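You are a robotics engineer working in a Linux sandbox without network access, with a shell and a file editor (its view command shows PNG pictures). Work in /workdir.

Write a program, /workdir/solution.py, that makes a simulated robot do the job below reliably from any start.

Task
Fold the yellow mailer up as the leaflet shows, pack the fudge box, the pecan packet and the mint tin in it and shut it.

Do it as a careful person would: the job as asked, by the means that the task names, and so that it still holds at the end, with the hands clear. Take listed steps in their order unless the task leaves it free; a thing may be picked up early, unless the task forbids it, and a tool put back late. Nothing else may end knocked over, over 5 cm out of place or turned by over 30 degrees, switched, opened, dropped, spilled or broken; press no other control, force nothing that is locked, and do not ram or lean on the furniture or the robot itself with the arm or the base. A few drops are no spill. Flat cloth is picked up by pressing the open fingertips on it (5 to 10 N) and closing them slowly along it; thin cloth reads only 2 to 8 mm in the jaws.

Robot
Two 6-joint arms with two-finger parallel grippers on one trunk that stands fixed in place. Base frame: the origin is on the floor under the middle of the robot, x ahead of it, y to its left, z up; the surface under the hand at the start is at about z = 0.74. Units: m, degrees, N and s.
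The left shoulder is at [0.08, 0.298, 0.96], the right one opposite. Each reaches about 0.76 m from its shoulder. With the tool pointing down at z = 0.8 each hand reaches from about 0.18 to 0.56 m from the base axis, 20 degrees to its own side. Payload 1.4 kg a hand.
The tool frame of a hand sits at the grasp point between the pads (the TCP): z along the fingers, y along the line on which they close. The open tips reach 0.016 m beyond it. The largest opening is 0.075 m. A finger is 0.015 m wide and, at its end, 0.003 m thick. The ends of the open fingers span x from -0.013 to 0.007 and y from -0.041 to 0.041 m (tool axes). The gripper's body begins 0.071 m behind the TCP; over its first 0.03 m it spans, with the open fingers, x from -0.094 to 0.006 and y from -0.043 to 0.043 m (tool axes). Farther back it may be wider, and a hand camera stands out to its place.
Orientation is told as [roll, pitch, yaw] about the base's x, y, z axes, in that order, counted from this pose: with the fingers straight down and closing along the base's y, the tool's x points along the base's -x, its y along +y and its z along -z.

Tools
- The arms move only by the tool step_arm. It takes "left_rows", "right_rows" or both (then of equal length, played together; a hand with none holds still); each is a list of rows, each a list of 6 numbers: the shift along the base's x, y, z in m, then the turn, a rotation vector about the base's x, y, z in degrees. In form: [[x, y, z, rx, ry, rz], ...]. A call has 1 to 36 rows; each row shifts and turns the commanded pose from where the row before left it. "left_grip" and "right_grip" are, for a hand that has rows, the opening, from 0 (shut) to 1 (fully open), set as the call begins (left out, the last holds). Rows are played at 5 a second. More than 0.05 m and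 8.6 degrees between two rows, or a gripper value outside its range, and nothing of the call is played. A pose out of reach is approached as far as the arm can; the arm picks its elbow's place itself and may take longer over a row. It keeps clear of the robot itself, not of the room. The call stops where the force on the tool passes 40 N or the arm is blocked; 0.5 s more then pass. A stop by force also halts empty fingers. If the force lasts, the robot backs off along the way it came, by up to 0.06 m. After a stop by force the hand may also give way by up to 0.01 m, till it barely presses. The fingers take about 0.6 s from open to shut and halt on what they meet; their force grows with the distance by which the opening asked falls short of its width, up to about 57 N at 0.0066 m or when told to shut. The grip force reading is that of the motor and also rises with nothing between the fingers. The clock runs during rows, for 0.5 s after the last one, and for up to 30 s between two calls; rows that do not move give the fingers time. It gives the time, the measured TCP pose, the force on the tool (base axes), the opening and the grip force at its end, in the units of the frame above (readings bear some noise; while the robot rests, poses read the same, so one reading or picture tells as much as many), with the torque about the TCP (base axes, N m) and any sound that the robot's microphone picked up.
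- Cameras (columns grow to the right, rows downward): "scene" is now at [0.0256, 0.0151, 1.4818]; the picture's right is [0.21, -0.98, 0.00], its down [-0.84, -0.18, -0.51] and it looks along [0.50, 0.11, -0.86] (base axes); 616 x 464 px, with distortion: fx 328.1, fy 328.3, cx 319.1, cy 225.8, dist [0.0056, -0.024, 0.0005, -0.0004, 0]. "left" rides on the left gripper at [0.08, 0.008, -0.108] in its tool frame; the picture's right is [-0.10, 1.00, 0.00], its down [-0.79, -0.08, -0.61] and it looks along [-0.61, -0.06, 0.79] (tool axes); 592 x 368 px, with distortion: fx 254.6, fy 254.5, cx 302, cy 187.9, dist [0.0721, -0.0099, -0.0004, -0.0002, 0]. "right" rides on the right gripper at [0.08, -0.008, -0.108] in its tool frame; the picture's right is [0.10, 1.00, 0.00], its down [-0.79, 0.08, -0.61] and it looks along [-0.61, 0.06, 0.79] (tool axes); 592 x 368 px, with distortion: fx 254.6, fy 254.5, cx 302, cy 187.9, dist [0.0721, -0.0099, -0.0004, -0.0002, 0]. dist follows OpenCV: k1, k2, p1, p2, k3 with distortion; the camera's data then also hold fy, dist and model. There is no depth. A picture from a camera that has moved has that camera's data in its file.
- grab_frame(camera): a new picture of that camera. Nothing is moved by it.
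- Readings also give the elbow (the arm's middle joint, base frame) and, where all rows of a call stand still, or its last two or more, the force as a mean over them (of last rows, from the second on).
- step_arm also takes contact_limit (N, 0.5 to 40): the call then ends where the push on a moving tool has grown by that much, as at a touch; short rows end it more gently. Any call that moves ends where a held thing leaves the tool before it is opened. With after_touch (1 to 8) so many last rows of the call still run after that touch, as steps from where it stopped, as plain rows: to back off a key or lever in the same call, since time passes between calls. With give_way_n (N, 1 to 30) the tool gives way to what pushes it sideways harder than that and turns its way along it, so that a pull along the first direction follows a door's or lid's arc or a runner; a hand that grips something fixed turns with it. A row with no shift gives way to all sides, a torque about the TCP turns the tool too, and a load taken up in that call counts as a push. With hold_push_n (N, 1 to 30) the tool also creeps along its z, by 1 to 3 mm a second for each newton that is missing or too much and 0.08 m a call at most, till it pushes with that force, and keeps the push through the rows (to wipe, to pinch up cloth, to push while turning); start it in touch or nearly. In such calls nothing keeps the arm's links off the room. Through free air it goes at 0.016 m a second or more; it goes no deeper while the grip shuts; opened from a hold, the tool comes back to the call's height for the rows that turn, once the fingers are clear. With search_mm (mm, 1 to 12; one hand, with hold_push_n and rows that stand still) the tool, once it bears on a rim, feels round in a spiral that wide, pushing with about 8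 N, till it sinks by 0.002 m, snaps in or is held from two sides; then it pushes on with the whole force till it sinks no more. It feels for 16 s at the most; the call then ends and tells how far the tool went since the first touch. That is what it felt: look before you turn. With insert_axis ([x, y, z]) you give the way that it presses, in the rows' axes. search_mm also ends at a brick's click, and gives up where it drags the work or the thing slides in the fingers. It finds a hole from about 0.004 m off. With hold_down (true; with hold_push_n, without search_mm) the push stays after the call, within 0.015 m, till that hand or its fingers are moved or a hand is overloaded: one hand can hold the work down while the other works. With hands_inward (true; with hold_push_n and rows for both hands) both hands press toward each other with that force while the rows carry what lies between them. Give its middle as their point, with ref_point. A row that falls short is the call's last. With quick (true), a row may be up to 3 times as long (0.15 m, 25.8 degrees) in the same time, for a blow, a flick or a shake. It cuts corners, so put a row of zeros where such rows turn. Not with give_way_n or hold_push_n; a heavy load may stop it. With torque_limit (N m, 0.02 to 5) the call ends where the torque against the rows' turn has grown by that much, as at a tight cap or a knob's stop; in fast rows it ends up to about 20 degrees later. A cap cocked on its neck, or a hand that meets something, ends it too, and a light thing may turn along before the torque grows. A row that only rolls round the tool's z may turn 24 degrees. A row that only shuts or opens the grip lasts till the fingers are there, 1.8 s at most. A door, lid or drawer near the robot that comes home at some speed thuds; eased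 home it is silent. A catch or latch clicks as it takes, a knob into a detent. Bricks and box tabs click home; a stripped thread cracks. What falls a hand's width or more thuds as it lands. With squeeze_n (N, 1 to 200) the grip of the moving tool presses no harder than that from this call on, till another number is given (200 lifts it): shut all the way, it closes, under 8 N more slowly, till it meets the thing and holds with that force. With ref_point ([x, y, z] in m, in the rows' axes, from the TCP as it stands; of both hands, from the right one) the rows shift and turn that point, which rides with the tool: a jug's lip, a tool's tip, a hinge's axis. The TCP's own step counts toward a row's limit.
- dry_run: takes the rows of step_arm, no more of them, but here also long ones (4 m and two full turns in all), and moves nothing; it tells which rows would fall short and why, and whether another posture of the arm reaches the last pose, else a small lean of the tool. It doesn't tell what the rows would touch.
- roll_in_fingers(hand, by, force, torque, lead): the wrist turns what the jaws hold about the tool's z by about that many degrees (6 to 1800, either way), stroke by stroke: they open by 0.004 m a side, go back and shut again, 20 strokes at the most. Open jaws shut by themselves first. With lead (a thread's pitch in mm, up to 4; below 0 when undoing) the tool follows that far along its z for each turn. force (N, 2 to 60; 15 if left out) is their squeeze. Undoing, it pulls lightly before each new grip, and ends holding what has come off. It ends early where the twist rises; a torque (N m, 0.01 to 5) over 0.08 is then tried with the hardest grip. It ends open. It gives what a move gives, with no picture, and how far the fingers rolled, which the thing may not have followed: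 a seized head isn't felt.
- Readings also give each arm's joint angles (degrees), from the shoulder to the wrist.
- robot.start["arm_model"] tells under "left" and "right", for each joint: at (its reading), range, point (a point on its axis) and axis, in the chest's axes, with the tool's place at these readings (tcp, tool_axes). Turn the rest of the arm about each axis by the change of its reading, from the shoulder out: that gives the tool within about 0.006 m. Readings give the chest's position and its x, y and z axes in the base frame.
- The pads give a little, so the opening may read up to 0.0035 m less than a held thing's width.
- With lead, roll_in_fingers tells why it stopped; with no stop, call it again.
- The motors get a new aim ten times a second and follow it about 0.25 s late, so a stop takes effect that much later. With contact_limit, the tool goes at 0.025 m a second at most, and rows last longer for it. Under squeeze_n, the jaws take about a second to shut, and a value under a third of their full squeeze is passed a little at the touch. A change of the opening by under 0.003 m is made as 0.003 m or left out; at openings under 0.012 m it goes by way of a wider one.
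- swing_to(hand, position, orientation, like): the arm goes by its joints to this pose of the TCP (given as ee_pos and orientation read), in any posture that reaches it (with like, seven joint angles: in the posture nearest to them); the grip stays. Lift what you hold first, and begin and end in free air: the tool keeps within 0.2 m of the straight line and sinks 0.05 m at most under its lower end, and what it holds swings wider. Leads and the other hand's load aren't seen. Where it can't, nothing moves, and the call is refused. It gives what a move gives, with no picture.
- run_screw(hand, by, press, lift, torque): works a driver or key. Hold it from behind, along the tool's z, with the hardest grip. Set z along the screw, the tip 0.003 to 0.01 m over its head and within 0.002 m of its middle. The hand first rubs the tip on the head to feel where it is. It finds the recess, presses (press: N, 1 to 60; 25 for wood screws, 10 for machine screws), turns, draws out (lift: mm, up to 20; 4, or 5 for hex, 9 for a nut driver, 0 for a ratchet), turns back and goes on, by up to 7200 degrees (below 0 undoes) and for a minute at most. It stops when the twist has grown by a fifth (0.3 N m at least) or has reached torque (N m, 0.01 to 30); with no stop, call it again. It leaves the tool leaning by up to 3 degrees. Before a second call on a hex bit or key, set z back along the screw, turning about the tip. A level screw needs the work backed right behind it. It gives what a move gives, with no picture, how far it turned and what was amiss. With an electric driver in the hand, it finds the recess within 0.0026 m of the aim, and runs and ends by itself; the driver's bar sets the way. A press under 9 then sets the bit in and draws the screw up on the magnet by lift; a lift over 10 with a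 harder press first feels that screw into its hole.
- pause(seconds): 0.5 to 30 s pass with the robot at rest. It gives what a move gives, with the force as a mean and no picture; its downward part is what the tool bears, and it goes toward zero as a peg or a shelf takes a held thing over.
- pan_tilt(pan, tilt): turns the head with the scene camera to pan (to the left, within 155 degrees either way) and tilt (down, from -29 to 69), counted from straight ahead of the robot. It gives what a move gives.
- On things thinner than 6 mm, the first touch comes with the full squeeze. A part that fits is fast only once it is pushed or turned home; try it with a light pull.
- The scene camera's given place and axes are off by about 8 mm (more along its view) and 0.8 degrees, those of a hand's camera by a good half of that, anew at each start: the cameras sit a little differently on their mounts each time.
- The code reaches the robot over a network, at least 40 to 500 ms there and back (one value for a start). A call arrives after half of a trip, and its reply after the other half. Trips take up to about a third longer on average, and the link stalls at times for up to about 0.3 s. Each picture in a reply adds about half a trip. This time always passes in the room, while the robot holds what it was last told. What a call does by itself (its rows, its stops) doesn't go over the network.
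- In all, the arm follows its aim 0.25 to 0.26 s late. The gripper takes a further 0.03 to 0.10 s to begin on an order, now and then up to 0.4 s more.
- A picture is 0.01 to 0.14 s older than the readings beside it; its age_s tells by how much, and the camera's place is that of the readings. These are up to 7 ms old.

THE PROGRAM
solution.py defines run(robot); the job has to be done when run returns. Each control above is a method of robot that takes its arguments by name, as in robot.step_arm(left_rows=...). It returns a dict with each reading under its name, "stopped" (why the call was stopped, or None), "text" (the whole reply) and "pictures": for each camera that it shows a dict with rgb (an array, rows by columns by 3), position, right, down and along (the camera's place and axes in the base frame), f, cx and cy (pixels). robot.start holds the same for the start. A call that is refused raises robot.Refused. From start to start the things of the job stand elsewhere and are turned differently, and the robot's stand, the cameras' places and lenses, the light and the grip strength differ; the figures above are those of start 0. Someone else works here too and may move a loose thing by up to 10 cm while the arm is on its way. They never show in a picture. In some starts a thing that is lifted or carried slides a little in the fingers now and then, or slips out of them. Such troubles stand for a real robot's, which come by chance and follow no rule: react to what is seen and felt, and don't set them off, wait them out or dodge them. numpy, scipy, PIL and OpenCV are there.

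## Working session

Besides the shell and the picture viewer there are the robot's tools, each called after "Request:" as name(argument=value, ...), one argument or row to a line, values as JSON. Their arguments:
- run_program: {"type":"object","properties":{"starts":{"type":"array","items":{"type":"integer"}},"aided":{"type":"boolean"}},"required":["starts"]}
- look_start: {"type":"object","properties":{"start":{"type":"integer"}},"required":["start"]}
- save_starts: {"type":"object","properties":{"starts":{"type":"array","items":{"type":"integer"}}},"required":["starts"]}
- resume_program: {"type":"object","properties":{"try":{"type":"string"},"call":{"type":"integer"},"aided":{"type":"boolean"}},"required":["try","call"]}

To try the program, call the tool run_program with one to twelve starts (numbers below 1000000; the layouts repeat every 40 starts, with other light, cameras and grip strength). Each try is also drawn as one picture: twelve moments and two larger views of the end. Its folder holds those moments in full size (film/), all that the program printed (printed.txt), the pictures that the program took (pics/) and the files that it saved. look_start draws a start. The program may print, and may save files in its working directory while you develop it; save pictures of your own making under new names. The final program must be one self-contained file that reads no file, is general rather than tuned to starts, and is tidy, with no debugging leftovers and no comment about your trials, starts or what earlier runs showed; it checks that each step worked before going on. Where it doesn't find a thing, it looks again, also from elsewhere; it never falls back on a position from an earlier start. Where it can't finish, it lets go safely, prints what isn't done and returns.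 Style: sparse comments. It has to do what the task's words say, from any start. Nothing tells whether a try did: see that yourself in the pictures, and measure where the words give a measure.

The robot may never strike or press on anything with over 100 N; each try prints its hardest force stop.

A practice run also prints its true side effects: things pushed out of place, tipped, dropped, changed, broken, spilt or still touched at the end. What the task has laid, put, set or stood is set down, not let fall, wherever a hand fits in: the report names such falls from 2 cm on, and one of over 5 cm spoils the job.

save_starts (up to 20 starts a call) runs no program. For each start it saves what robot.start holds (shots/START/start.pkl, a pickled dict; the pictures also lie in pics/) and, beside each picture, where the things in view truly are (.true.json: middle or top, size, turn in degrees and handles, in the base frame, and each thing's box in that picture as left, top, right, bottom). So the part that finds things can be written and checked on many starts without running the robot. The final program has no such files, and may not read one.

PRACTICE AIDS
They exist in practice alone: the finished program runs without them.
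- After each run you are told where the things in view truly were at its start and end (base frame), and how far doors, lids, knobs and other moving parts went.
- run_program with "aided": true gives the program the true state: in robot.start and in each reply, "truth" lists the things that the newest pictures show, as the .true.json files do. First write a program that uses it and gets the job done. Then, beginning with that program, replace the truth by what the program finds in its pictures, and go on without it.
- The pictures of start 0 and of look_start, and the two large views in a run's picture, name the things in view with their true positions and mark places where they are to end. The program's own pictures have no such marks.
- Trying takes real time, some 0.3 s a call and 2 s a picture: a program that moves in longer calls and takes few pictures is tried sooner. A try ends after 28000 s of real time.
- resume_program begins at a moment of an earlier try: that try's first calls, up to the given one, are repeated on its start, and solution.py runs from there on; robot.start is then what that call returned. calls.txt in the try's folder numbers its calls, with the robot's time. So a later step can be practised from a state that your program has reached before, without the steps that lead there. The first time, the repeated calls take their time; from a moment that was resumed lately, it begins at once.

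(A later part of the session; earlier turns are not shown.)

```bash
cd /workdir; cat steps.py; cat dbg.py
```

```text
from sight import *

END = {'back': 1, 'front': -1}
FACING = {'back': 0, 'front': 180}
SIDE_WAY = (160, 66, 50), (134, 80, 60), (108, 87, 72), (90, 92, 85)
WALL_WAY = (35, 0, 55), (32, 15, 52), (28, 30, 48), (22, 45, 36), (16, 60, 22), (11, 75, 10), (7, 90, 0), (2, 115, -3), (-3, 147, -10)


def laid(x, y, yaw):
    """The mailer's frame for a place on the table; at yaw 0 its lid points away from the robot."""
    return np.array([x, y, TABLE]), turn(Z, yaw - 90)


def within(frame, pose):
    return frame[0] + frame[1] @ pose[0], frame[1] @ pose[1]


def between(stages, steps):
    stages = np.array(stages, float)
    for a, b in zip(stages, stages[1:]):
        n = int(np.abs((b - a) / steps).max()) + 1
        yield from (a + (b - a) * k / n for k in range(1, n + 1))


class Flap:
    """A panel as something to take hold of: a point of its crease, the ways out from it and along it, and its length."""

    def __init__(self, panel, side, crease, out, along, length):
        self.panel, self.side, self.length = panel, side, MM * length
        self.crease, self.out, self.along = MM * np.r_[crease, 0], out, along
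        self.parent = PANELS[panel][0]

    def grip(self, bent, up=0, lean=28, camera=1):
        """The pinch on it in the mailer's frame, with itself and its parent folded by these angles."""
        R, t = fold({self.parent: up, self.panel: bent})[self.panel]
        tip = self.crease + (self.length - .019) * self.out + MM * (2 + lean / 6) * self.along
        return MM * t + R @ tip, hand_axes(R @ (self.out * cos(lean) + self.along * sin(lean)), -camera * R @ self.along)


EARS = {(side, wall): Flap(f'{side} {wall} ear', side, (90 * s, 82 * end), s * X, end * Y, 48.3) for side, s in SIGN.items() for wall, end in END.items()}
FRONTS = [Flap('front', side, (38 * s, -54), -Y, s * X, 65) for side, s in SIGN.items()]
HOLDS = {side: Flap('front', side, (56 * s, -54), -Y, s * X, 65) for side, s in SIGN.items()}
LINERS = {side: Flap(side + ' liner', side, (165.1 * s, -27), s * X, Y, 62.9) for side, s in SIGN.items()}


def span_pose(hinge, inward, camera, lean, roll, width, push=0):
    """Open jaws across a flat panel: one fingertip stays just behind its crease and bears the push."""
    T = turn(np.cross(Z, inward), roll)
    lever = T @ inward * (width / 2 + .0015)
    tip = hinge + .0015 * inward + (.0007 + .006 * sin(abs(lean))) * Z - lever
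    return tip, T @ hand_axes(Z * cos(lean) + camera * sin(lean), camera), np.r_[-push * Z, np.cross(lever, -push * Z)]


class Job(Sight):
    def point(self, side, x, y, z):
        """A point of the mailer's frame in mm, with x toward that side."""
        return self.t + MM * self.vector(side, x, y, z)

    def vector(self, side, x, y, z):
        return self.R @ [SIGN[side] * x, y, z]

    def axes(self, side, elevation, azimuth, camera=(0, -1, 0)):
        return hand_axes(self.vector(side, *slope(elevation, azimuth)), self.vector(side, *camera))

    def placed(self, pose):
        return within((self.t, self.R), pose)

    def lay(self, near=0):
        return np.array([*self.t[:2], near + wrap(self.yaw() + 90 - near)])

    def width(self, hand):
        return self.reply[hand + '_grip_width']

    def hover(self, hand, tip, R, width, shift):
        self.play({hand: self.swing(hand, tip, R, shift)}, **{hand + '_grip': width / .075})

    def lift(self, hand, *shifts):
        self.arm[hand].q = self.arm[hand].joints(self.reply)
        self.move(hand, (None, None, 0 * Z), *[(self.tip(hand) + shift,) for shift in shifts])

    def release(self, hand, width=.03, back=.05):
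        self.move(hand, (None, None, 0 * Z), hold=1)
        self.move(hand, (None,), grip=width / .075, hold=3)
        tip, R = self.arm[hand].place()
        self.move(hand, (tip - back * R[:, 2],))

    def span(self, hand, place, length, top=36):
        """Catches a flat panel's edge with one finger and rolls it up, so that it stays raised a little."""
        wide = min(.075, length + .016)
        behind, level = (wide - length) / 2, -np.degrees(.0035 / wide)
        place = place[0] + behind * place[1], *place[1:]
        tip, R, _ = span_pose(*place, level, wide)
        self.hover(hand, tip, R, wide, .08 * Z)
        self.move(hand, (tip + .011 * Z, R), step=.02, hold=1)
        self.move(hand, span_pose(*place, level, wide, 1), span_pose(*place, level, wide, 12), step=.004, hold=1)
        held = 0
        for _ in range(5):
            self.move(hand, span_pose(*place, level, length + behind, 12), step=.002, hold=6, grip=(length - .012) / .075, squeeze_n=8)
            width = self.width(hand)
            self.say('caught', hand)
            self.move(hand, *[span_pose(*place, a, width, 12) for a in np.linspace(0, top, 6)], step=.01)
            self.say('rolled', hand)
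            held += self.reply[hand + '_gripper_force'] > 2
            self.move(hand, span_pose(*place, top, wide, 12), grip=wide / .075, step=.01, hold=2)
            if held == 2:
                break
            self.move(hand, span_pose(*place, level, wide, 12), step=.01, hold=1)
        self.lift(hand, .012 * Z, .06 * Z - .03 * place[1])
        self.say('spanned', hand)

    def span_place(self, flap, camera, lean):
        return self.t + self.R @ flap.crease, -self.R @ flap.out, camera * self.R @ flap.along, lean

    def plan_span(self, flap):
        """The best margin, hand and place for spanning that panel."""
        plans = []
        for hand in HANDS:
            for camera in (-1, 1):
                for lean in (0, 8, -8, 16):
                    place = self.span_place(flap, camera, lean)
                    poses = [span_pose(*place, roll, flap.length - .012) for roll in (-3, 18, 36)]
                    poses.append((poses[-1][0] + .05 * Z, poses[-1][1]))
                    plans.append((min(self.arm[hand].margin(poses), 25) - abs(lean) / 4, hand, place))
        return max(plans, key=lambda plan: plan[0])

    def first_bend(self, flap):
        """The angle at which a panel is pinched: the hand has to clear the table."""
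        return max(self.angles[flap.panel], 22 if self.angles.get(flap.parent, 0) > 25 else 55)

    def take(self, hand, flap, lean=28, camera=1):
        """Raises a panel if need be, brings one finger under it and pinches it."""
        up = self.angles.get(flap.parent, 0)
        if up < 25 and self.angles[flap.panel] < 12:
            _, spanner, place = self.plan_span(flap)
            self.away(OTHER[spanner])
            self.span(spanner, place, flap.length)
            if spanner != hand:
                self.away(spanner)
            self.locate()
        raised = self.angles[flap.panel]
        tip, R = self.placed(flap.grip(self.first_bend(flap), up, lean, camera))
        if up > 25 or raised > 36:
            return self.pinch(hand, tip, R, .045)
        out = self.R @ flap.out
        edge = self.t + self.R @ flap.crease + flap.length * (out * cos(raised) + Z * sin(raised))
        middle = edge - .019 * (out * cos(55) + Z * sin(55)) + .0225 * (Z * cos(55) - out * sin(55))
        start = tip + out * ((middle - tip) @ out) + Z * (max(middle[2], TABLE + .015) - tip[2])
        way = out + Z * max(0, raised - 20) / 23
        self.hover(hand, start, R, .045, .03 * way + .04 * Z)
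        self.move(hand, (start + .03 * way, R), (start,), step=.008, hold=1)
        self.say('scooped', hand)
        self.move(hand, (tip,), grip=0, squeeze_n=200, step=.003, hold=4)
        self.say('pinched', hand)
        return self.width(hand) > .001

    def pinch(self, hand, tip, R, width=.04):
        self.hover(hand, tip, R, width, .02 * Z - .04 * R[:, 2])
        self.move(hand, (tip - .04 * R[:, 2], R), (tip,), step=.01, hold=1)
        self.move(hand, (None,), grip=0, squeeze_n=200, hold=4)
        self.say('pinched', hand)
        return self.width(hand) > .001

    def carry(self, hand, grip, stages, push=0):
        """Leads the pinched mailer through stages: x, y, yaw and the angles that the grip takes."""
        steps = [.02, .02, 6, 6, 6][:len(stages[0])]
        self.move(hand, *[(*within(laid(*s[:3]), grip(*s[3:])), -push * Z) for s in between(stages, steps)], hold=1)
        self.t, self.R = laid(*stages[-1][:3])

    def outline(self):
        frames = fold(self.angles)
        return MM * np.concatenate([frames[name][1] + panel[3] @ frames[name][0].T for name, panel in PANELS.items()])

    def lane(self, yaw, x, outline):
        """The place nearest to x at which the mailer, so turned, is clear of the robot and the leaflet."""
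        reach = outline @ laid(0, 0, yaw)[1][0]
        return min(max(x, .12 - reach.min()), self.leaflet - .015 - reach.max())

    def plan_carry(self, hand, grip, goal):
        """How much of the way to the goal would be left and its cost, and the stages that this hand can lead it through."""
        here, outline, arm, plans = self.lay(), self.outline(), self.arm[hand], []
        try:
            first = arm.posture(*self.placed(grip))
        except OutOfReach:
            return (np.inf, 0), []
        for swing in (goal[2] - here[2]) % 360 - np.array([0, 360]):
            for x, y in ((.38, 0), (.34, 0), (.36, .05), (.36, -.05)):
                yaws = np.linspace(here[2], here[2] + swing, int(abs(swing) / 15) + 2)
                stages = [here, *[(self.lane(yaw, x, outline), y, yaw) for yaw in yaws], (*goal[:2], yaws[-1])]
                q, least, done = first, 20, [here]
                for stage in between(stages, (.04, .04, 15)):
                    q, error = arm.real.solve(*within(laid(*stage), grip), q)
                    room = arm.room(q) if error < 5e-4 else 0
                    if room < 7:
                        break
                    least = min(least, room)
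                    done.append(stage)
                left = abs(wrap(done[-1][2] - goal[2])) + 400 * np.linalg.norm(done[-1][:2] - goal[:2])
                plans.append(((round(left / 5), abs(swing) / 20 + 40 * abs(y) - least), done))
        return min(plans, key=lambda plan: plan[0])

    def wall_start(self, hand, wall):
        yaw = FACING[wall] - SIGN[hand] * WALL_WAY[0][0]
        return np.array([self.lane(yaw, .42 if wall == 'front' else .39, self.outline()), .06 * SIGN[hand], yaw])

    def ears(self, wall):
        """The ear by which each hand may raise this wall; its other ear has to stay flat."""
        sides = [side for side in HANDS if self.angles[f'{OTHER[side]} {wall} ear'] < 8]
        return {side if wall == 'back' else OTHER[side]: EARS[side, wall] for side in sides}

    def flap_room(self, hand, flap, lean=28, camera=1, bends=()):
        up = self.angles.get(flap.parent, 0)
        poses = [self.placed(flap.grip(bent, up, lean, camera)) for bent in (self.first_bend(flap), *bends)]
        room = self.arm[hand].margin([(poses[0][0] - .04 * poses[0][1][:, 2] + .02 * Z, poses[0][1]), *poses])
        if room < 3 or up > 25 or self.angles[flap.panel] > 12:
            return room
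        on_table = (self.t + self.R @ (flap.crease + (flap.length + .012) * flap.out))[0] > self.leaflet - .43
        return min(room, self.plan_span(flap)[0] + 2) if on_table else -1

    def wall_way(self, hand, wall):
        start, goal, s, now = self.lay(FACING[wall]), self.wall_start(hand, wall), SIGN[hand], self.angles[wall]
        way = [(np.interp(up, [30, 90], [goal[0], .42]), s * np.interp(up, [0, 90], [.06, .04]), FACING[wall] - s * yaw, up, bent) for yaw, up, bent in WALL_WAY]
        return [(*start, now, self.first_bend(self.ears(wall)[hand])), *[stage for stage in way if stage[3] > now - 5]]

    def ready_hand(self, wall):
        """The hand that can raise this wall from where the mailer lies."""
        for hand, ear in self.ears(wall).items():
            way = self.wall_way(hand, wall)
            poses = [within(laid(*s[:3]), ear.grip(s[4], s[3])) for s in between(way, (.04, .04, 15, 15, 15))]
            if abs(way[0][2] - way[1][2]) < 40 and self.flap_room(hand, ear) > 6 and self.arm[hand].margin(poses) > 4:
                return hand

    def lead(self, wall):
        """Takes the mailer by a flap toward a place from which this wall is raised."""
        plans = []
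        flaps = [*FRONTS, *self.ears('back').values(), *self.ears('front').values()] if self.angles['front'] < 25 else FRONTS
        for flap in flaps:
            goals = [self.wall_start(hand, wall) for hand, ear in self.ears(wall).items() if flap.parent != wall or flap is ear]
            cost = 6 * (flap.panel == 'front') + 8 * (self.angles[flap.panel] < 12)
            for hand in HANDS:
                for lean in (0, -18, 18):
                    for camera in (1, -1):
                        if self.flap_room(hand, flap, lean, camera, (70, 85)) > 5:
                            for goal in goals:
                                (left, effort), stages = self.plan_carry(hand, flap.grip(85, 0, lean, camera), goal)
                                plans.append(((left, effort + cost), stages, hand, flap, lean, camera))
        if not plans:
            raise Trouble('no flap of the mailer is within reach')
        score, stages, hand, flap, lean, camera = min(plans, key=lambda plan: plan[0])
        self.note('lead', score, np.round(stages[-1], 2), hand, flap.panel, lean, camera)
        self.take(hand, flap, lean, camera)
        self.carry(hand, lambda bent: flap.grip(bent, 0, lean, camera), [(*stages[0], self.first_bend(flap)), *[(*stage, 85) for stage in stages]])
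        self.angles[flap.panel] = max(self.angles[flap.panel], 42)
        self.let_go(hand)

    def let_go(self, hand):
        self.say('let go', hand)
        self.release(hand, .04)
        self.away(hand)
        self.locate()

    def raise_wall(self, wall):
        """By one of its ears, bends a wall well over and brings it back; the hand keeps hold."""
        for _ in range(5):
            hand = self.ready_hand(wall)
            if hand:
                break
            self.lead(wall)
        else:
            raise Trouble('the mailer could not be turned')
        ear, s = self.ears(wall)[hand], SIGN[hand]
        self.take(hand, ear)
        stages = self.wall_way(hand, wall)
        grip = lambda up, bent: ear.grip(bent, up)
        self.carry(hand, grip, stages, 2)
        self.say('top', hand)
        self.carry(hand, grip, [*stages[:-4:-1], (.40, -.06 * s, 180 - 15 * s, 82, 0) if wall == 'front' else (.40, 0, 0, 75, 0)], 0)
        self.angles.update({wall: 80 if wall == 'front' else 75, ear.panel: 5})
        self.say('back', hand)
        return hand

    def sweep(self, hand, wall):
        """Pushes an ear in with the fingertips, as far as its crease goes."""
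        s, end, up = SIGN[hand], END[wall], self.angles[wall]

        def pose(bent, gap=0):
            R, t = fold({wall: up, f'{hand} {wall} ear': bent})[f'{hand} {wall} ear']
            tip = MM * (t + R @ [s * 124, end * 70, -4 - gap])
            return self.t + self.R @ tip, self.axes(hand, 55, end * np.interp(bent, [0, 140], [10, -20]), (-1, -.6, .8))
        tip, R = pose(0, 16)
        self.hover(hand, tip, R, 0, self.vector(hand, .045, 0, .07))
        self.move(hand, (tip + self.vector(hand, .045, 0, .005), R), (tip,), step=.015)
        self.say('behind', hand)
        self.move(hand, *map(pose, range(0, 91, 10)), step=.01)
        self.say('90', hand)
        self.move(hand, *map(pose, range(100, 151, 10)), step=.01, hold=1)
        self.say('swept', hand)
        self.move(hand, pose(120, 6), (self.point(hand, 125, end * 18, 30),), (self.point(hand, 160, end * 18, 90),), step=.02)
        self.say('out', hand)

    def hold_front(self, hand, goal=(.40, 0, 0)):
        """Takes the front wall, brings the mailer to its place and holds it down with that wall upright."""
        flap = HOLDS[hand]
        self.take(hand, flap, 28, -1)
        self.carry(hand, lambda bent: flap.grip(bent, 0, 28, -1), [(*self.lay(), self.first_bend(flap)), (*self.lay(), 88), (*goal, 88)])
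        self.press(hand, 6)
        self.locate()
        self.say('held', hand)

    def press(self, hand, force):
        self.move(hand, (None, None, -force * Z), hold=1)

    def side_pose(self, hand, x, z, elevation=90, lean=28):
        """A pose whose jaws close across the hand's own side of the mailer."""
        back = cos(lean) * slope(elevation, 0) - sin(lean) * Y
        return self.point(hand, x, np.interp(z, [20, 50], [-12, -22]), z), hand_axes(self.vector(hand, *back), self.vector(hand, 0, -1, 0))

    def side_way(self, hand, *stages, **options):
        self.move(hand, *[self.side_pose(hand, *stage) for stage in stages], **{'step': .012, **options})

    def stand(self, hand):
        """Stands a side up between the open jaws and pinches it together with the front ear."""
        self.hover(hand, *self.side_pose(hand, 225, 23, 42), .045, .06 * Z)
        self.side_way(hand, (225, 23, 42), (197, 23, 42))
        self.say('under', hand)
        self.side_way(hand, (179, 41, 45), (147, 61, 52), (116, 67, 68, 30), (94, 63, 85, 38), (92, 51, 90, 38), step=.015)
        self.say('stood', hand)
        self.move(hand, (None,), grip=0, squeeze_n=200, hold=4)
        self.say('pinched', hand)

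    def crease_side(self, hand):
        """Stands a side up and lets it spring back half way; from there it cannot lever the ears up."""
        self.hover(hand, *self.side_pose(hand, 240, 6, 42), 0, .06 * Z)
        self.side_way(hand, (240, 6, 42), (216, 6, 42), step=.01)
        self.side_way(hand, (199, 24, 43), (180, 46, 46), *SIDE_WAY, step=.015, hold=3)
        self.say('stood', hand)
        self.side_way(hand, SIDE_WAY[1], (185, 75, 55), (205, 140, 60), step=.02)

    def right_back(self, hand):
        """Brings the back wall upright by its ear; the other side, pressed against its other ear, keeps it so."""
        ear = EARS[hand, 'back']
        up, bent = self.angles['back'], self.angles[ear.panel]
        self.hover(hand, *self.placed(ear.grip(bent, up, 42)), .03, .085 * Z)
        self.move(hand, self.placed(ear.grip(bent, up, 42)), step=.012)
        self.move(hand, (None,), grip=0, squeeze_n=14, hold=5)
        self.say('pinched', hand)
        self.move(hand, *[self.placed(ear.grip(88, a, 42)) for a in np.linspace(up, 90, 6)], (None, None, self.vector(hand, 0, -1.5, -2)), step=.008, hold=1)
        self.say('upright', hand)
        self.move(OTHER[hand], (None, None, self.vector(OTHER[hand], -4, 0, -11)), hold=2)
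        self.release(hand, .025, .07)
        self.move(hand, self.side_pose(hand, 130, 150, 70))

    def roll(self, hand):
        """Stands a half raised side up and rolls its liner over the ears, down between the open jaws."""
        self.side_way(hand, (215, 140, 50), (215, 60, 46), grip=0, step=.03)
        self.side_way(hand, *SIDE_WAY, step=.015)
        self.say('stood', hand)
        self.side_way(hand, (88, 92), grip=.044 / .075, squeeze_n=200, hold=1)
        self.side_way(hand, (82, 78), (80, 64), (80, 50, 92), step=.008)
        self.say('down', hand)
        self.side_way(hand, (77, 32, 95), (80, 20, 96), (86, 19, 96), step=.006)
        self.say('low', hand)

    def lock(self, hand):
        """Squeezes the liner's tabs over their slots, then eases off under a push, which drags them in."""
        for squeeze in (30, 45):
            self.move(hand, (None,), grip=0, squeeze_n=squeeze, hold=7)
            self.say('squeezed', hand)
            if self.width(hand) < .014:
                break
        self.press(hand, 11)
        self.move(hand, (None,), grip=(self.width(hand) + .002) / .075, squeeze_n=200, hold=4)
        self.say('eased', hand)
        self.move(hand, (None, None, 0 * Z), grip=.4, hold=1)
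        self.side_way(hand, (88, 110), step=.03)

    def seat(self, hand):
        tip, R = self.point(hand, 88, -20, 70), self.axes(hand, 80, -90, (1, 0, 0))
        self.hover(hand, tip, R, 0, .03 * Z)
        self.move(hand, (tip,), (None, None, -16 * Z), step=.01, hold=2)
        self.say('seated', hand)
        self.lift(hand, .04 * Z)

    def hold_side(self, hand):
        self.hover(hand, *self.side_pose(hand, 90, 48), .035, .06 * Z)
        self.side_way(hand, (90, 48))
        self.move(hand, (None,), grip=0, squeeze_n=20, hold=5)
        self.press(hand, 8)
        self.say('holds', hand)
import sys,pickle,glob,os
from core import *
from dev import tsum
np.set_printoptions(precision=4,suppress=True,linewidth=200)
def readlog(d):
    f=open(sorted(glob.glob(f'/workdir/runs/{d}*/log.pkl'))[0],'rb'); o=[]
    while True:
        try: o.append(pickle.load(f))
        except EOFError: return o
class Dbg:
    def dinit(s,resume=None):
        s.n=0; s.log=open('log.pkl','wb'); s.fake=type(s.robot).__name__=='Fake'
        if resume:
            L=readlog(resume[0]); last=[e for e in L if e['n']<=resume[1]][-1]
            pickle.dump(last,s.log)
            s.__dict__.update(last['d']); s.n=resume[1]
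            for a in s.arm.values(): a.force=np.r_[a.force,0,0,0][:6]; a.bias=getattr(a,'bias',np.zeros(3))
            if s.fake:
                for h in HANDS: s.robot.c[h]=list(s.arm[h].command); s.robot.q[h]=s.arm[h].q
    def dump(s,name='state',a=None):
        d={k:v for k,v in s.__dict__.items() if k not in('robot','log','n','fake')}; d['reply']={k:v for k,v in s.reply.items() if k!='pictures'}
        pickle.dump(dict(n=s.n,name=name,args=a,d=d),s.log); s.log.flush()
    def call(s,name,**a):
        T={t['name']:t for t in s.reply.get('truth',[])}
        if name!='grab_frame' and s.n: s.dump() if False else None
        r=super().call(name,**a); s.n+=1
        s.dump(name,a)
        if name=='grab_frame' and not s.fake:
            p=r['pictures'][a['camera']]; pickle.dump(p,open(f"p{s.n:03d}_{a['camera']}.pkl",'wb'))
        ex=' '.join(l for l in r['text'].split('\n') if not l.startswith(('time','left_','right_','chest','head','left joints','right joints')))
        if ex.strip() and name!='grab_frame': print(f'  <{s.n}>',ex[:200])
        return r
    def say(s,tag,*hs):
        o=f'[{s.n}] {tag} '
        for h in hs:
            t=s.tip(h); e=s.arm[h].place()[0]-t; F=np.array(s.reply[h+'_force'])
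            if hasattr(s,'R'): t,e,F=s.R.T@(t-s.t),s.R.T@e,s.R.T@F
            o+=f'{h[0]}{np.round(t*1e3).astype(int)} e{np.round(e*1e3).astype(int)} F{np.round(F).astype(int)} w{s.reply[h+"_grip_width"]*1e3:.1f}/{s.reply[h+"_gripper_force"]:.0f} '.replace('  ',' ').replace('  ',' ').replace('[ ','[')
        print(o,'|',tsum(s.reply)); s.dump()
    def truthpose(s):
        for t in s.reply.get('truth',[]):
            if t['name']=='yellow mailer': return np.array([*t['centre'][:2],.74]),turn(Z,t['yaw'])
    def setgauge(s):
        if s.truthpose(): t,R=s.truthpose(); G=s.R@R.T; s.gauge=(s.t-G@t,G)
    def truthframe(s):
        if s.truthpose() and not s.fake: t,R=s.truthpose(); s.t,s.R=s.gauge[0]+s.gauge[1]@t,s.gauge[1]@R
    def note(s,*a): print(*[np.round(np.array(x,float),2) if isinstance(x,(tuple,np.ndarray)) else x for x in a])
    def locate(s):
        s.call('grab_frame',camera='scene'); s.truthframe(); s.truthangles()
    def truthangles(s):
        if not hasattr(s,'angles'): s.angles={n:0. for n in NAMES.values()}
        if not s.fake:
            for t in s.reply.get('truth',[]):
                if t['name'][14:] in NAMES: s.angles[NAMES[t['name'][14:]]]=t['now']
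NAMES={'front wall':'front','back wall':'back','lid':'lid','tuck flap':'flap'}
for h in HANDS: NAMES.update({f'{h} front ear':f'{h} front ear',f'{h} back ear':f'{h} back ear',f'{h} outer wall':f'{h} wall',f'{h} wall top':f'{h} rim',f'{h} inner wall':f'{h} liner',f'{h} lid wing':f'{h} wing'})
```

```bash
cd /workdir; cat runs/084_start0/solution.py; echo -------; cat runs/074_start0/solution.py | tail -40; echo -------; cat runs/073_start0/solution.py | tail -30; echo ------; cat runs/067_start0/solution.py
```

```text
import sys; sys.path.insert(0,'/workdir')
from dbg import *
from steps import *
def wing_grip(hand,bent,lid,lean=54):
    s=SIGN[hand]; R,t=fold({'back':89,'lid':lid,hand+' wing':bent})[hand+' wing']
    return MM*(t+R@[120*s,186,0]),hand_axes(R@(s*X*cos(lean)+Y*sin(lean)),-R@Y)
def lid_spot(panel,x,v,lid,flap=0):
    R,t=fold({'back':89,'lid':lid,'flap':flap})[panel]
    return MM*(t+R@[x,PANELS[panel][1][1]+v,-2.5]),R[:,2]
class B(Dbg,Job):
    def both(s,ways,hold=0,**o):
        s.play({h:s.trace(h,w,.03) for h,w in ways.items()},hold,**o)
    def wings(s):
        G={h:s.placed(wing_grip(h,0,0)) for h in HANDS}
        s.play({h:s.swing(h,*G[h],-.06*G[h][1][:,2]) for h in HANDS},left_grip=.5,right_grip=.5)
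        s.play({h:s.trace(h,[G[h]],.012) for h in HANDS},1); s.say('at',*HANDS)
        s.both({h:[(None,)] for h in HANDS},4,left_grip=0,right_grip=0,squeeze_n=200); s.say('pinched',*HANDS)
        def pose(h,bent,lid):
            tip,R=wing_grip(h,bent,lid); inward=fold({'back':89,'lid':lid,h+' wing':bent})[h+' wing'][0][:,2]
            if h==LEFT and bent>55:
                splay=(bent-55)*.68
                R=turn(unit(np.cross(inward,-R[:,2])),splay)@R
                tip=tip+.0085*unit(R[:,1]*(R[:,1]@inward))
            return (*s.placed((tip,R)),s.R@inward*bent*.03-1.5*Z)
        for k,stages in enumerate(([(0,0,0),(54,54,0)],[(56,56,0),(97,93,0)],[(97,93,0),(97,93,42)])):
            S=list(between(stages,(5,5,3)))
            s.both({h:[pose(h,a[i],a[2]) for a in S] for i,h in enumerate(HANDS)},1,**({'left_grip':.02/.075} if k==1 else {}))
            s.say('folded',*HANDS)
        s.move(RIGHT,(None,None,-1.5*Z),hold=0)
        s.leave(LEFT,.03); s.say('left out',*HANDS)
        def on(lid,f):
            p,n=lid_spot('lid',-20,75,lid); return (*s.placed((p,hand_axes(slope(55,180),-X))),s.R@(f*n))
        p,R,_=on(40,0); n=s.R@lid_spot('lid',0,0,40)[1]
        s.move(LEFT,(s.point(LEFT,170,30,170),R),(p-.025*n,),grip=0)
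        s.move(LEFT,on(40,0),on(43,1),step=.008,hold=1); s.say('on',*HANDS)
        s.leave(RIGHT,.018); s.say('right out',*HANDS)
        s.move(LEFT,*[on(l,l/25) for l in range(48,89,5)],on(88,5),hold=2); s.say('down',LEFT)
        s.move(LEFT,*[on(l,0) for l in range(83,30,-7)],(s.point(LEFT,150,40,180),)); s.say('up',LEFT)
        s.away(); s.locate(); s.say('wings')
    def leave(s,h,width):
        s.move(h,(None,None,0*Z),grip=width/.075,hold=3); s.say('open',h)
        tip,R=s.arm[h].place(); tip=tip-.035*R[:,2]
        s.move(h,(tip,),(tip+s.vector(h,.06,.005,.01),),(s.point(h,200,-50,150),s.axes(h,45,-50)),step=.02)
    def probe(s,poses):
        rows={}
        for h,pose in poses.items():
            arm=s.arm[h]; p,R=arm.aim(arm.posture(*pose[:2]),np.zeros(6),np.zeros(6)); p0,R0=arm.command
            rows[h+'_rows']=[[*(p-p0),*np.degrees(Rotation.from_matrix(R@R0.T).as_rotvec())]]
        s.n+=1
        return s.robot.dry_run(**rows)['text'][:130] if not s.fake else ''
    def on(s,lid,f,v=84):
        p,n=lid_spot('lid',-38,v,lid); return (*s.placed((p,hand_axes(slope(50,180),-Y))),s.R@(f*n))
    def tuck(s):
        s.t=s.t+s.R@[0,.004,0]
        R=s.R@hand_axes(slope(45,-50),np.array([0,-1,0]))
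        at=lambda y,z,f=0,d=0,x=-7:(s.point(RIGHT,x,y,z),R,s.vector(RIGHT,0,f,-d))
        s.move(RIGHT,at(-90,150),at(-125,130),at(-125,88),step=.02); s.say('before',RIGHT)
        s.move(LEFT,(None,None,s.vector(LEFT,0,-1.5,-14)),hold=1); s.say('braced',LEFT)
        for w in (at(-102,84,1.5),at(-90,68,3.5),at(-76,57,4),at(-68,56,4)):
            s.move(RIGHT,w,step=.006,hold=1); s.say('edge',*HANDS)
        s.move(RIGHT,at(-85,58),at(-115,85),at(-105,135),at(-76,130),step=.015); s.say('back',RIGHT)
        def face(lid,flap,down=0):
            p,n=lid_spot('flap',0,37,lid,flap); p=p+.001*n-MM*np.array([7,6.5,3])
            return s.t+s.R@p,R,s.R@(n*np.interp(flap,[50,100],[0,4.2])-down*Z)
        for st in (((54,48,0),(54,85,0)),((54,85,0),(51,113,0)),((51,113,0),(58,113,1.5)),((58,113,1.5),(67,110,2.5))):
            s.move(RIGHT,*[face(*a) for a in between(st,(3,6,5))],hold=1); s.say('face',*HANDS)
        s.move(RIGHT,at(-66,72),at(-85,90),at(-70,130),step=.008); s.say('back',RIGHT)
        s.move(RIGHT,at(-28,130),at(-30,100,0,2),at(-34,70,0,5),at(-34,70,0,12),step=.008,hold=3); s.say('shut',*HANDS)
        s.lift(RIGHT,.01*Z,.07*Z); s.say('lifted',RIGHT); s.lift(LEFT,s.vector(LEFT,.03,.01,.1))
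        s.away(); s.locate(); s.call('pause',seconds=5); s.say('end')
def run(robot):
    b=B(robot); b.dinit(('074',354))
    b.tuck()
-------
            p,n=lid_spot('lid',-20,75,lid); return (*s.placed((p,hand_axes(slope(55,180),-X))),s.R@(f*n))
        p,R,_=on(40,0); n=s.R@lid_spot('lid',0,0,40)[1]
        s.move(LEFT,(s.point(LEFT,170,30,170),R),(p-.025*n,),grip=0)
        s.move(LEFT,on(40,0),on(43,1),step=.008,hold=1); s.say('on',*HANDS)
        s.leave(RIGHT,.018); s.say('right out',*HANDS)
        s.move(LEFT,*[on(l,l/25) for l in range(48,89,5)],on(88,5),hold=2); s.say('down',LEFT)
        s.move(LEFT,*[on(l,0) for l in range(83,30,-7)],(s.point(LEFT,150,40,180),)); s.say('up',LEFT)
        s.away(); s.locate(); s.say('wings')
    def leave(s,h,width):
        s.move(h,(None,None,0*Z),grip=width/.075,hold=3); s.say('open',h)
        tip,R=s.arm[h].place(); tip=tip-.035*R[:,2]
        s.move(h,(tip,),(tip+s.vector(h,.06,.005,.01),),(s.point(h,200,-50,150),s.axes(h,45,-50)),step=.02)
    def probe(s,poses):
        rows={}
        for h,pose in poses.items():
            arm=s.arm[h]; p,R=arm.aim(arm.posture(*pose[:2]),np.zeros(6),np.zeros(6)); p0,R0=arm.command
            rows[h+'_rows']=[[*(p-p0),*np.degrees(Rotation.from_matrix(R@R0.T).as_rotvec())]]
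        s.n+=1
        return s.robot.dry_run(**rows)['text'][:130] if not s.fake else ''
    def tuck(s):
        L0=61
        def pusher(lid,flap,f=1):
            p,n=lid_spot('flap',5,42,lid,flap); p=p-.003*n
            return (*s.placed((p,hand_axes(slope(np.interp(flap,[0,80],[50,34]),-60),np.array([.3,-1,0])))),s.R@(f*(n*np.interp(flap,[0,20,80,100,110],[1.5,3.5,5.5,5.5,4.8])+Z*np.interp(flap,[80,90,110],[0,1.2,.3]))))
        a=s.placed((MM*np.array([22,86,3]),hand_axes(slope(66,180),-X))); b=pusher(L0,0,0); n=s.R@lid_spot('lid',0,0,L0)[1]
        print(s.arm[RIGHT].margin([pusher(l,f)[:2] for l,f in ((61,0),(86,0),(84,61),(80,77),(53,108))]))
        for l,f in ((61,0),(53,108)):
            p,R,_=pusher(l,f); print(l,f,s.probe({RIGHT:(p+.08*Y,R)}))
        s.hover(RIGHT,*b[:2],0,-.025*n); s.move(RIGHT,b,step=.01)
        for st in (((L0,0),(86,0)),((86,0),(86,41),(84,61)),((84,61),(80,77)),((80,77),(70,93)),((70,93),(60,103)),((60,103),(53,108)),((53,108),(65,108))):
            s.move(RIGHT,*[pusher(l,f) for l,f in between(st,(3,6))],hold=1); s.say('push',*HANDS)
        p,R,_=pusher(65,100); s.move(RIGHT,(p,None,0*Z),(p+s.vector(RIGHT,0,-.02,.01),)); s.say('out',RIGHT)
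        p=s.point(RIGHT,5,-38,68)
        s.move(RIGHT,(s.point(RIGHT,5,-70,135),),(p+.065*Z,s.axes(RIGHT,55,-45)),step=.02); s.say('over',RIGHT)
        s.move(RIGHT,(p+.003*Z,),(None,None,-8*Z),step=.008,hold=2); s.say('shut',RIGHT)
        s.lift(RIGHT,.01*Z,.06*Z); s.say('lifted',RIGHT); s.lift(LEFT,s.vector(LEFT,.03,.01,.1))
        s.away(); s.locate(); s.call('pause',seconds=5); s.say('end')
def run(robot):
    b=B(robot); b.dinit(('073',339))
    b.tuck()
-------
        s.move(LEFT,(s.point(LEFT,170,30,170),R),(p-.025*n,),grip=0)
        s.move(LEFT,on(40,0),on(43,1),step=.008,hold=1); s.say('on',*HANDS)
        s.leave(RIGHT,.018); s.say('right out',*HANDS)
        s.move(LEFT,*[on(l,l/25) for l in range(48,89,5)],on(88,5),hold=2); s.say('down',LEFT)
        s.move(LEFT,*[on(l,0) for l in range(83,30,-7)],(s.point(LEFT,150,40,180),)); s.say('up',LEFT)
        s.away(); s.locate(); s.say('wings')
    def leave(s,h,width):
        s.move(h,(None,None,0*Z),grip=width/.075,hold=3); s.say('open',h)
        tip,R=s.arm[h].place(); tip=tip-.035*R[:,2]
        s.move(h,(tip,),(tip+s.vector(h,.06,.005,.01),),(s.point(h,200,-50,150),s.axes(h,45,-50)),step=.02)
    def tuck(s):
        L0=61
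        def pusher(lid,flap,f=1):
            p,n=lid_spot('flap',0,42,lid,flap)
            return (*s.placed((p,hand_axes(slope(np.interp(flap,[0,80],[52,41]),-68),X))),s.R@(f*(n*np.interp(flap,[0,20,80,100,110],[1.5,3.5,5.5,5.5,4.8])+Z*np.interp(flap,[80,90,110],[0,1.2,.3]))))
        a=s.placed((MM*np.array([22,86,3]),hand_axes(slope(66,180),-X))); b=pusher(L0,0,0); n=s.R@lid_spot('lid',0,0,L0)[1]
        print(s.arm[LEFT].margin([a]))
        s.hover(LEFT,*a,0,s.vector(LEFT,.03,.01,.1)); s.move(LEFT,(a[0]+s.vector(LEFT,.005,.005,.015),a[1]),a,(None,None,-12*Z),step=.015,hold=1); s.say('planted',LEFT)
        s.hover(RIGHT,*b[:2],0,-.025*n); s.move(RIGHT,b,step=.01)
        for st in (((L0,0),(86,0)),((86,0),(86,41),(84,61)),((84,61),(80,77)),((80,77),(70,93)),((70,93),(60,103)),((60,103),(53,108)),((53,108),(65,108))):
            s.move(RIGHT,*[pusher(l,f) for l,f in between(st,(3,6))],hold=1); s.say('push',*HANDS)
        p,R,_=pusher(65,100); s.move(RIGHT,(p,None,0*Z),(p+s.vector(RIGHT,0,-.02,.01),)); s.say('out',RIGHT)
        p=s.point(RIGHT,5,-38,68)
        s.move(RIGHT,(s.point(RIGHT,5,-70,135),),(p+.065*Z,s.axes(RIGHT,60,-60,(1,0,0))),step=.02); s.say('over',RIGHT)
        s.move(RIGHT,(p+.003*Z,),(None,None,-8*Z),step=.008,hold=2); s.say('shut',RIGHT)
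        s.lift(RIGHT,.01*Z,.06*Z); s.say('lifted',RIGHT); s.lift(LEFT,s.vector(LEFT,.03,.01,.1))
        s.away(); s.locate(); s.call('pause',seconds=5); s.say('end')
def run(robot):
    b=B(robot); b.dinit(('070',337))
    b.tuck()
------
import sys; sys.path.insert(0,'/workdir')
from dbg import *
from steps import *
ITEMS={'fudge box':(.085,.048,.018),'pecan packet':(.075,.05,.017),'mint tin':(.07,.044,.017)}
def grasp(c,yaw,lean):
    a=slope(0,yaw)
    return c+(.003+.0065*abs(sin(lean)))*Z-a*.005*np.tan(np.radians(lean)),hand_axes(Z*cos(lean)+a*sin(lean),a)
FK={'fudge box':(np.array([.3,.4,TABLE]),22),'pecan packet':(np.array([.55,.33,TABLE]),74),'mint tin':(np.array([.4,-.37,TABLE]),0)}
class B(Dbg,Job):
    def find(s,name):
        s.call('grab_frame',camera='scene')
        for t in s.reply.get('truth',[]):
            if t['name']==name and not s.fake:
                print(name,t['centre'],t['yaw'],t['tilt'])
                return s.gauge[0]+s.gauge[1]@np.r_[t['centre'][:2],TABLE],t['yaw']
        return FK[name]
    def pick(s,h,c,yaw,lean):
        tip,R=grasp(c,yaw,lean)
        s.hover(h,tip,R,.075,-.08*R[:,2]); s.move(h,(None,),hold=1); s.look(h)
        s.move(h,(tip,R),step=.02,hold=1); s.say('down',h)
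        s.move(h,(None,),grip=0,squeeze_n=15,hold=6); s.say('grip',h)
        s.move(h,(tip+.035*Z,),step=.02)
    def pack(s,name,floor):
        c,yaw=s.find(name); h=LEFT if c[1]>0 else RIGHT; size=ITEMS[name]; arm=s.arm[h]
        best=max((arm.margin([grasp(c,a,33)]),a) for a in (yaw,yaw+180)); print(best)
        if best[0]<5:
            best=max((arm.margin([grasp(c,a,0)]),a) for a in (yaw,yaw+180)); print(best)
            s.pick(h,c,best[1],0)
            tip,R=grasp(np.array([.45,-SIGN[h]*.42,TABLE]),180,0)
            s.play({h:s.glide(h,tip+.03*Z,R)}); s.move(h,(tip,),(None,None,-2*Z),step=.01,hold=1)
            s.move(h,(None,None,0*Z),grip=1,squeeze_n=200,hold=3); s.move(h,(tip+.08*Z,)); s.away(h)
            FK[name]=np.array([.45,-SIGN[h]*.42,TABLE]),0
            c,yaw=s.find(name)
            best=max((arm.margin([grasp(c,a,33)]),a) for a in (yaw,yaw+180)); print(best)
        s.pick(h,c,best[1],33)
        at=lambda x,y,z: grasp(s.point(h,x,y,z),s.yaw()-90,33)
        s.play({h:s.glide(h,*at(240,-20,35))})
        s.move(h,at(170,-20,40),at(150,-20,85),at(20,-20,85),at(0,-5,85),step=.03)
        s.move(h,at(0,4,80),step=.01,hold=1); s.say('over',h); s.look(h)
        s.move(h,at(0,4,floor+10),at(0,4,floor-2),(None,None,-2*Z),step=.01,hold=1); s.say('set',h)
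        s.move(h,(*at(0,4,floor),0*Z),grip=(size[1]+.016)/.075,squeeze_n=200,hold=3); s.say('open',h)
        s.move(h,at(0,0,floor+30),at(0,-20,90),at(160,-30,110),step=.025)
        s.away(h); s.find(name); s.locate(); s.say('packed')
def run(robot):
    b=B(robot); b.dinit(('065',246))
    b.pack('fudge box',2.7); b.pack('pecan packet',20.7); b.pack('mint tin',37.7)
```

```bash
cd /workdir; cat fake.py; cat tmp/data.py; cat tmp/crops.py; cat mont.py; grep -n "def tsum" -A22 dev.py; cat geo.py; ls runs | tail -60 | tr '\n' ' '
```

```text
import pickle,numpy as np
from dev import *
class Fake:
    fake=True
    class Refused(Exception): pass
    def __init__(s,start=0):
        s.start=pickle.load(open(f'/workdir/shots/{start}/start.pkl','rb')); s.last=dict(s.start)
        s.K={h:Kin(s.start,h) for h in H}; s.q={h:s.K[h].q0.copy() for h in H}
        s.c={h:list(s.K[h].fk(s.q[h])) for h in H}; s.t=0
    def rep(s):
        r=dict(s.last); r['stopped']=None; r['text']=''; r['time']=s.t
        for h in H:
            p,R=s.K[h].fk(s.q[h]); r[h+'_ee_pos']=list(p); r[h+'_orientation']=list(R2ori(R))
            a=np.zeros(7); a[J]=np.degrees(s.q[h]); r[h+'_joint angles']=list(a)
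        s.last=r; return r
    def step_arm(s,**k):
        for h in H:
            if h+'_grip' in k: s.last[h+'_grip_width']=.075*k[h+'_grip']; s.last[h+'_gripper_force']=5
            for row in k.get(h+'_rows',[]):
                s.c[h]=[s.c[h][0]+row[:3],Rot.from_rotvec(row[3:],degrees=True).as_matrix()@s.c[h][1]]
                s.q[h]=s.K[h].ik(*s.c[h],s.q[h])[0]
        s.t+=.5+.2*max(len(k.get(h+'_rows',[])) for h in H)
        return s.rep()
    def grab_frame(s,camera): return dict(pictures={camera:s.start['pictures'][camera]},text='')
    def pause(s,seconds): s.t+=seconds; return s.rep()
if __name__=='__main__':
    import runpy,os,sys
    os.chdir('/workdir/tmp'); f=Fake(int(sys.argv[1]) if len(sys.argv)>1 else 0); runpy.run_path('/workdir/solution.py')['run'](f); print('ok t',f.t)
import sys; sys.path.insert(0,'/workdir')
from dbg import *
from steps import *
def samples(pattern='0[3-9]*'):
    out=[]
    for d in sorted(glob.glob(f'/workdir/runs/{pattern}')):
        fs=sorted(glob.glob(d+'/p*_scene.pkl'))
        if not fs or not os.path.exists(d+'/log.pkl'): continue
        f=open(d+'/log.pkl','rb'); L=[]
        while True:
            try: L.append(pickle.load(f))
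            except Exception: break
        for p in fs:
            n=int(os.path.basename(p)[1:4]); e=[e for e in L if e['n']==n and e['name']=='grab_frame']
            if e: out.append((p,e[0]['d']))
    return out
if __name__=='__main__':
    from dev import tsum
    for p,d in samples(): print(p[14:],tsum(d['reply'])[:170])
import sys,pickle,cv2,numpy as np
sys.path.insert(0,'/workdir')
from see import *
def crop(f,sc=2.2,half=(115,100)):
    p=pickle.load(open(f,'rb')); v=View(p); c=v.project(np.array([.44,0,.78])).astype(int)
    im=p['rgb'][max(0,c[1]-half[1]):c[1]+half[1],c[0]-half[0]:c[0]+half[0]]
    im=cv2.resize(im,(int(2*half[0]*sc),int(2*half[1]*sc)),interpolation=cv2.INTER_CUBIC)[...,::-1].copy()
    cv2.putText(im,f[-28:],(3,14),0,.5,(0,255,0)); return im
if __name__=='__main__':
    ims=[crop(f'/workdir/runs/{a.split("/")[0]}_start0/p{int(a.split("/")[1]):03d}_scene.pkl') for a in sys.argv[1:]]
    while len(ims)%3: ims.append(0*ims[0])
    cv2.imwrite('/workdir/tmp/c.png',np.vstack([np.hstack(ims[i:i+3]) for i in range(0,len(ims),3)]))
import sys,glob
from PIL import Image,ImageDraw
# usage: mont.py out cols scale files...
out,cols,sc=sys.argv[1],int(sys.argv[2]),float(sys.argv[3])
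fs=sys.argv[4:]
ims=[]
for f in fs:
    m=Image.open(f).convert('RGB')
    if f.endswith('left.png') or f.endswith('right.png'): m=m.rotate(180)
    m=m.resize((int(m.width*sc),int(m.height*sc)),Image.LANCZOS)
    ImageDraw.Draw(m).text((3,3),f.split('/')[-1],fill=(0,255,0)); ims.append(m)
w=max(m.width for m in ims);h=max(m.height for m in ims)
W=Image.new('RGB',(w*cols,h*((len(ims)+cols-1)//cols)))
for i,m in enumerate(ims): W.paste(m,((i%cols)*w,(i//cols)*h))
W.save(out)
13:def tsum(r):
14-    s=''
15-    T={t['name']:t for t in r.get('truth',[])}
16-    m=T.get('yellow mailer')
17-    if m: s+=f"M{m['centre']} y{m['yaw']:.0f} t{m['tilt']} "
18-    if m:
19-        c=np.array(m['centre']); Rm=rot(Z,m['yaw'])
20-        for side,sg in (('left',-1),('right',1)):
21-            for w,e in (('back',1),('front',-1)):
22-                t=T.get(f'yellow mailer {side} {w} ear')
23-                if t and f'yellow mailer {w} wall' not in T:
24-                    a=Rm.T@t['axis']*-sg*e; T[f'yellow mailer {w} wall']=dict(now=np.degrees(np.arctan2(a[2],e*a[1])))
25-            t=T.get(f'yellow mailer {side} inner wall'); o=T.get(f'yellow mailer {side} outer wall')
26-            if t and o and f'yellow mailer {side} wall top' not in T:
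27-                d=Rm.T@(np.array(t['centre'])-t['pivot']); T[f'yellow mailer {side} wall top']=dict(now=(np.degrees(np.arctan2(d[2],sg*d[0]))-t['now']-o['now']+90)%360-90)
28-    for n,k in SH.items():
29-        t=T.get('yellow mailer '+n)
30-        if t and abs(t['now'])>=1: s+=f"{k}={t['now']:.{1 if k[1:] in ('o','t','i') and t['now']>60 else 0}f} "
31-    return s
32-from kin import *
33-def readlog(d):
34-    import glob
35-    f=open(glob.glob(f'/workdir/runs/{d}*/log.pkl')[0],'rb'); o=[]
import numpy as np, pickle, cv2
from kin import *
from model import PAN, frames
TIP=np.array([-0.002,0,0.016])
def sdf(P,tip,R,w=0):
    t=(P-tip)@R+TIP; x,y,u=t[...,0],np.abs(t[...,1]),.016-t[...,2]
    xs=-np.interp(u,[0,.055,.072],[.010,.055,.105]); th=np.interp(u,[0,.03,.05,.075,.095],[.002,.0095,.018,.035,.04])
    m=np.maximum
    f=m(m(m(x-.004,(xs-x)*.78),m((y-w/2-th)*.93,w/2-y)),m(-u,u-.095))
    b=m(m(m(x-.006,-.1-x),y-.048),m(.085-u,u-.125))
    c=m(np.hypot(x+.044,y)-.035,m(.11-u,u-.24))
    cam=np.sqrt((x-.083)**2+y**2+(u-.128)**2)-.022
    st=m(np.hypot(y,u-.128)-.006,m(-x,x-.083))
    return np.minimum.reduce([f,b,c,cam,st])
def cloud(w=0):
    g=np.stack(np.meshgrid(np.arange(-.11,.11,.004),np.arange(-.084,.085,.004),np.arange(-.228,.017,.004),indexing='ij'),-1).reshape(-1,3)
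    d=sdf(g,TIP,np.eye(3),w); return g[(d<=0.0005)&(d>-.004)]-TIP
_C={}
def pts(tip,R,w=0):
    if w not in _C: _C[w]=cloud(w)
    return tip+_C[w]@R.T
def _grid(poly):
    lo,hi=poly.min(0),poly.max(0); o=[]
    for x in np.arange(lo[0]+.001,hi[0],.004):
        for y in np.arange(lo[1]+.001,hi[1],.004):
            if cv2.pointPolygonTest((poly*1e3).astype(np.float32),(x*1e3,y*1e3),False)>=0: o.append((x,y,0))
    for a,b in zip(poly,np.roll(poly,-1,0)):
        n=int(np.linalg.norm(b-a)/.002)+1; o+=[(*(a+(b-a)*k/n),0) for k in range(n)]
    return np.array(o)
G={n:_grid(p['poly']) for n,p in PAN.items()}
def clear(ang,tip,R,w=0,names=None):
    F=frames(ang,t=np.array([0,0,.00135])); return {n:sdf(G[n]@F[n][0].T+F[n][1],tip,R,w).min()*1e3-1.35 for n in names or PAN}
def hand(el,az,c=(0,-1,0),s=1):
    e,a=np.radians([el,az]); m=np.array([s,1,1]); z=-np.array([np.cos(e)*np.cos(a),np.cos(e)*np.sin(a),np.sin(e)])*m
    x=np.array(c,float)*m; x-=z*(x@z); x/=np.linalg.norm(x); return np.array([x,np.cross(z,x),z]).T
st=pickle.load(open('/workdir/shots/0/start.pkl','rb')); KK={1:Kin(st,'right'),-1:Kin(st,'left')}
RM=np.array([[0,1,0],[-1,0,0],[0,0,1.]])
def reach(tip,R,s=1,M=(.38,0,.74)):
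    K=KK[s]; Rb=RM@R; p=RM@tip+M-Rb@TIP; best=None
    for q0 in (np.radians([0,40,80,40,90,0]),np.radians([-s*10,40,60,40,90+s*40,0]),np.radians([-s*10,40,60,40,90-s*40,0])):
        q,e=K.ik(p,Rb,q0)
        if e<1e-4: return np.degrees(np.minimum(q-K.lim[:,0],K.lim[:,1]-q).min()),np.degrees(q).round()
    return -99,None
026_start0 027_start0 028_start0 029_start0 030_start0 031_start0 032_start0 033_start0 034_start23 034_start3 035_start0 036_start0 037_start0 038_start0 039_start0 040_start0 041_start0 042_start0 043_start0 044_start0 045_start0 046_start0 047_start0 048_start0 049_start0 050_start0 051_start0 052_start0 053_start0 054_start0 055_start0 056_start0 057_start0 058_start0 059_start0 060_start0 061_start0 062_start0 063_start0 064_start0 065_start0 066_start0 067_start0 068_start0 069_start0 070_start0 071_start0 072_start0 073_start0 074_start0 075_start0 076_start0 077_start0 078_start0 079_start0 080_start0 081_start0 082_start0 083_start0 084_start0 
```

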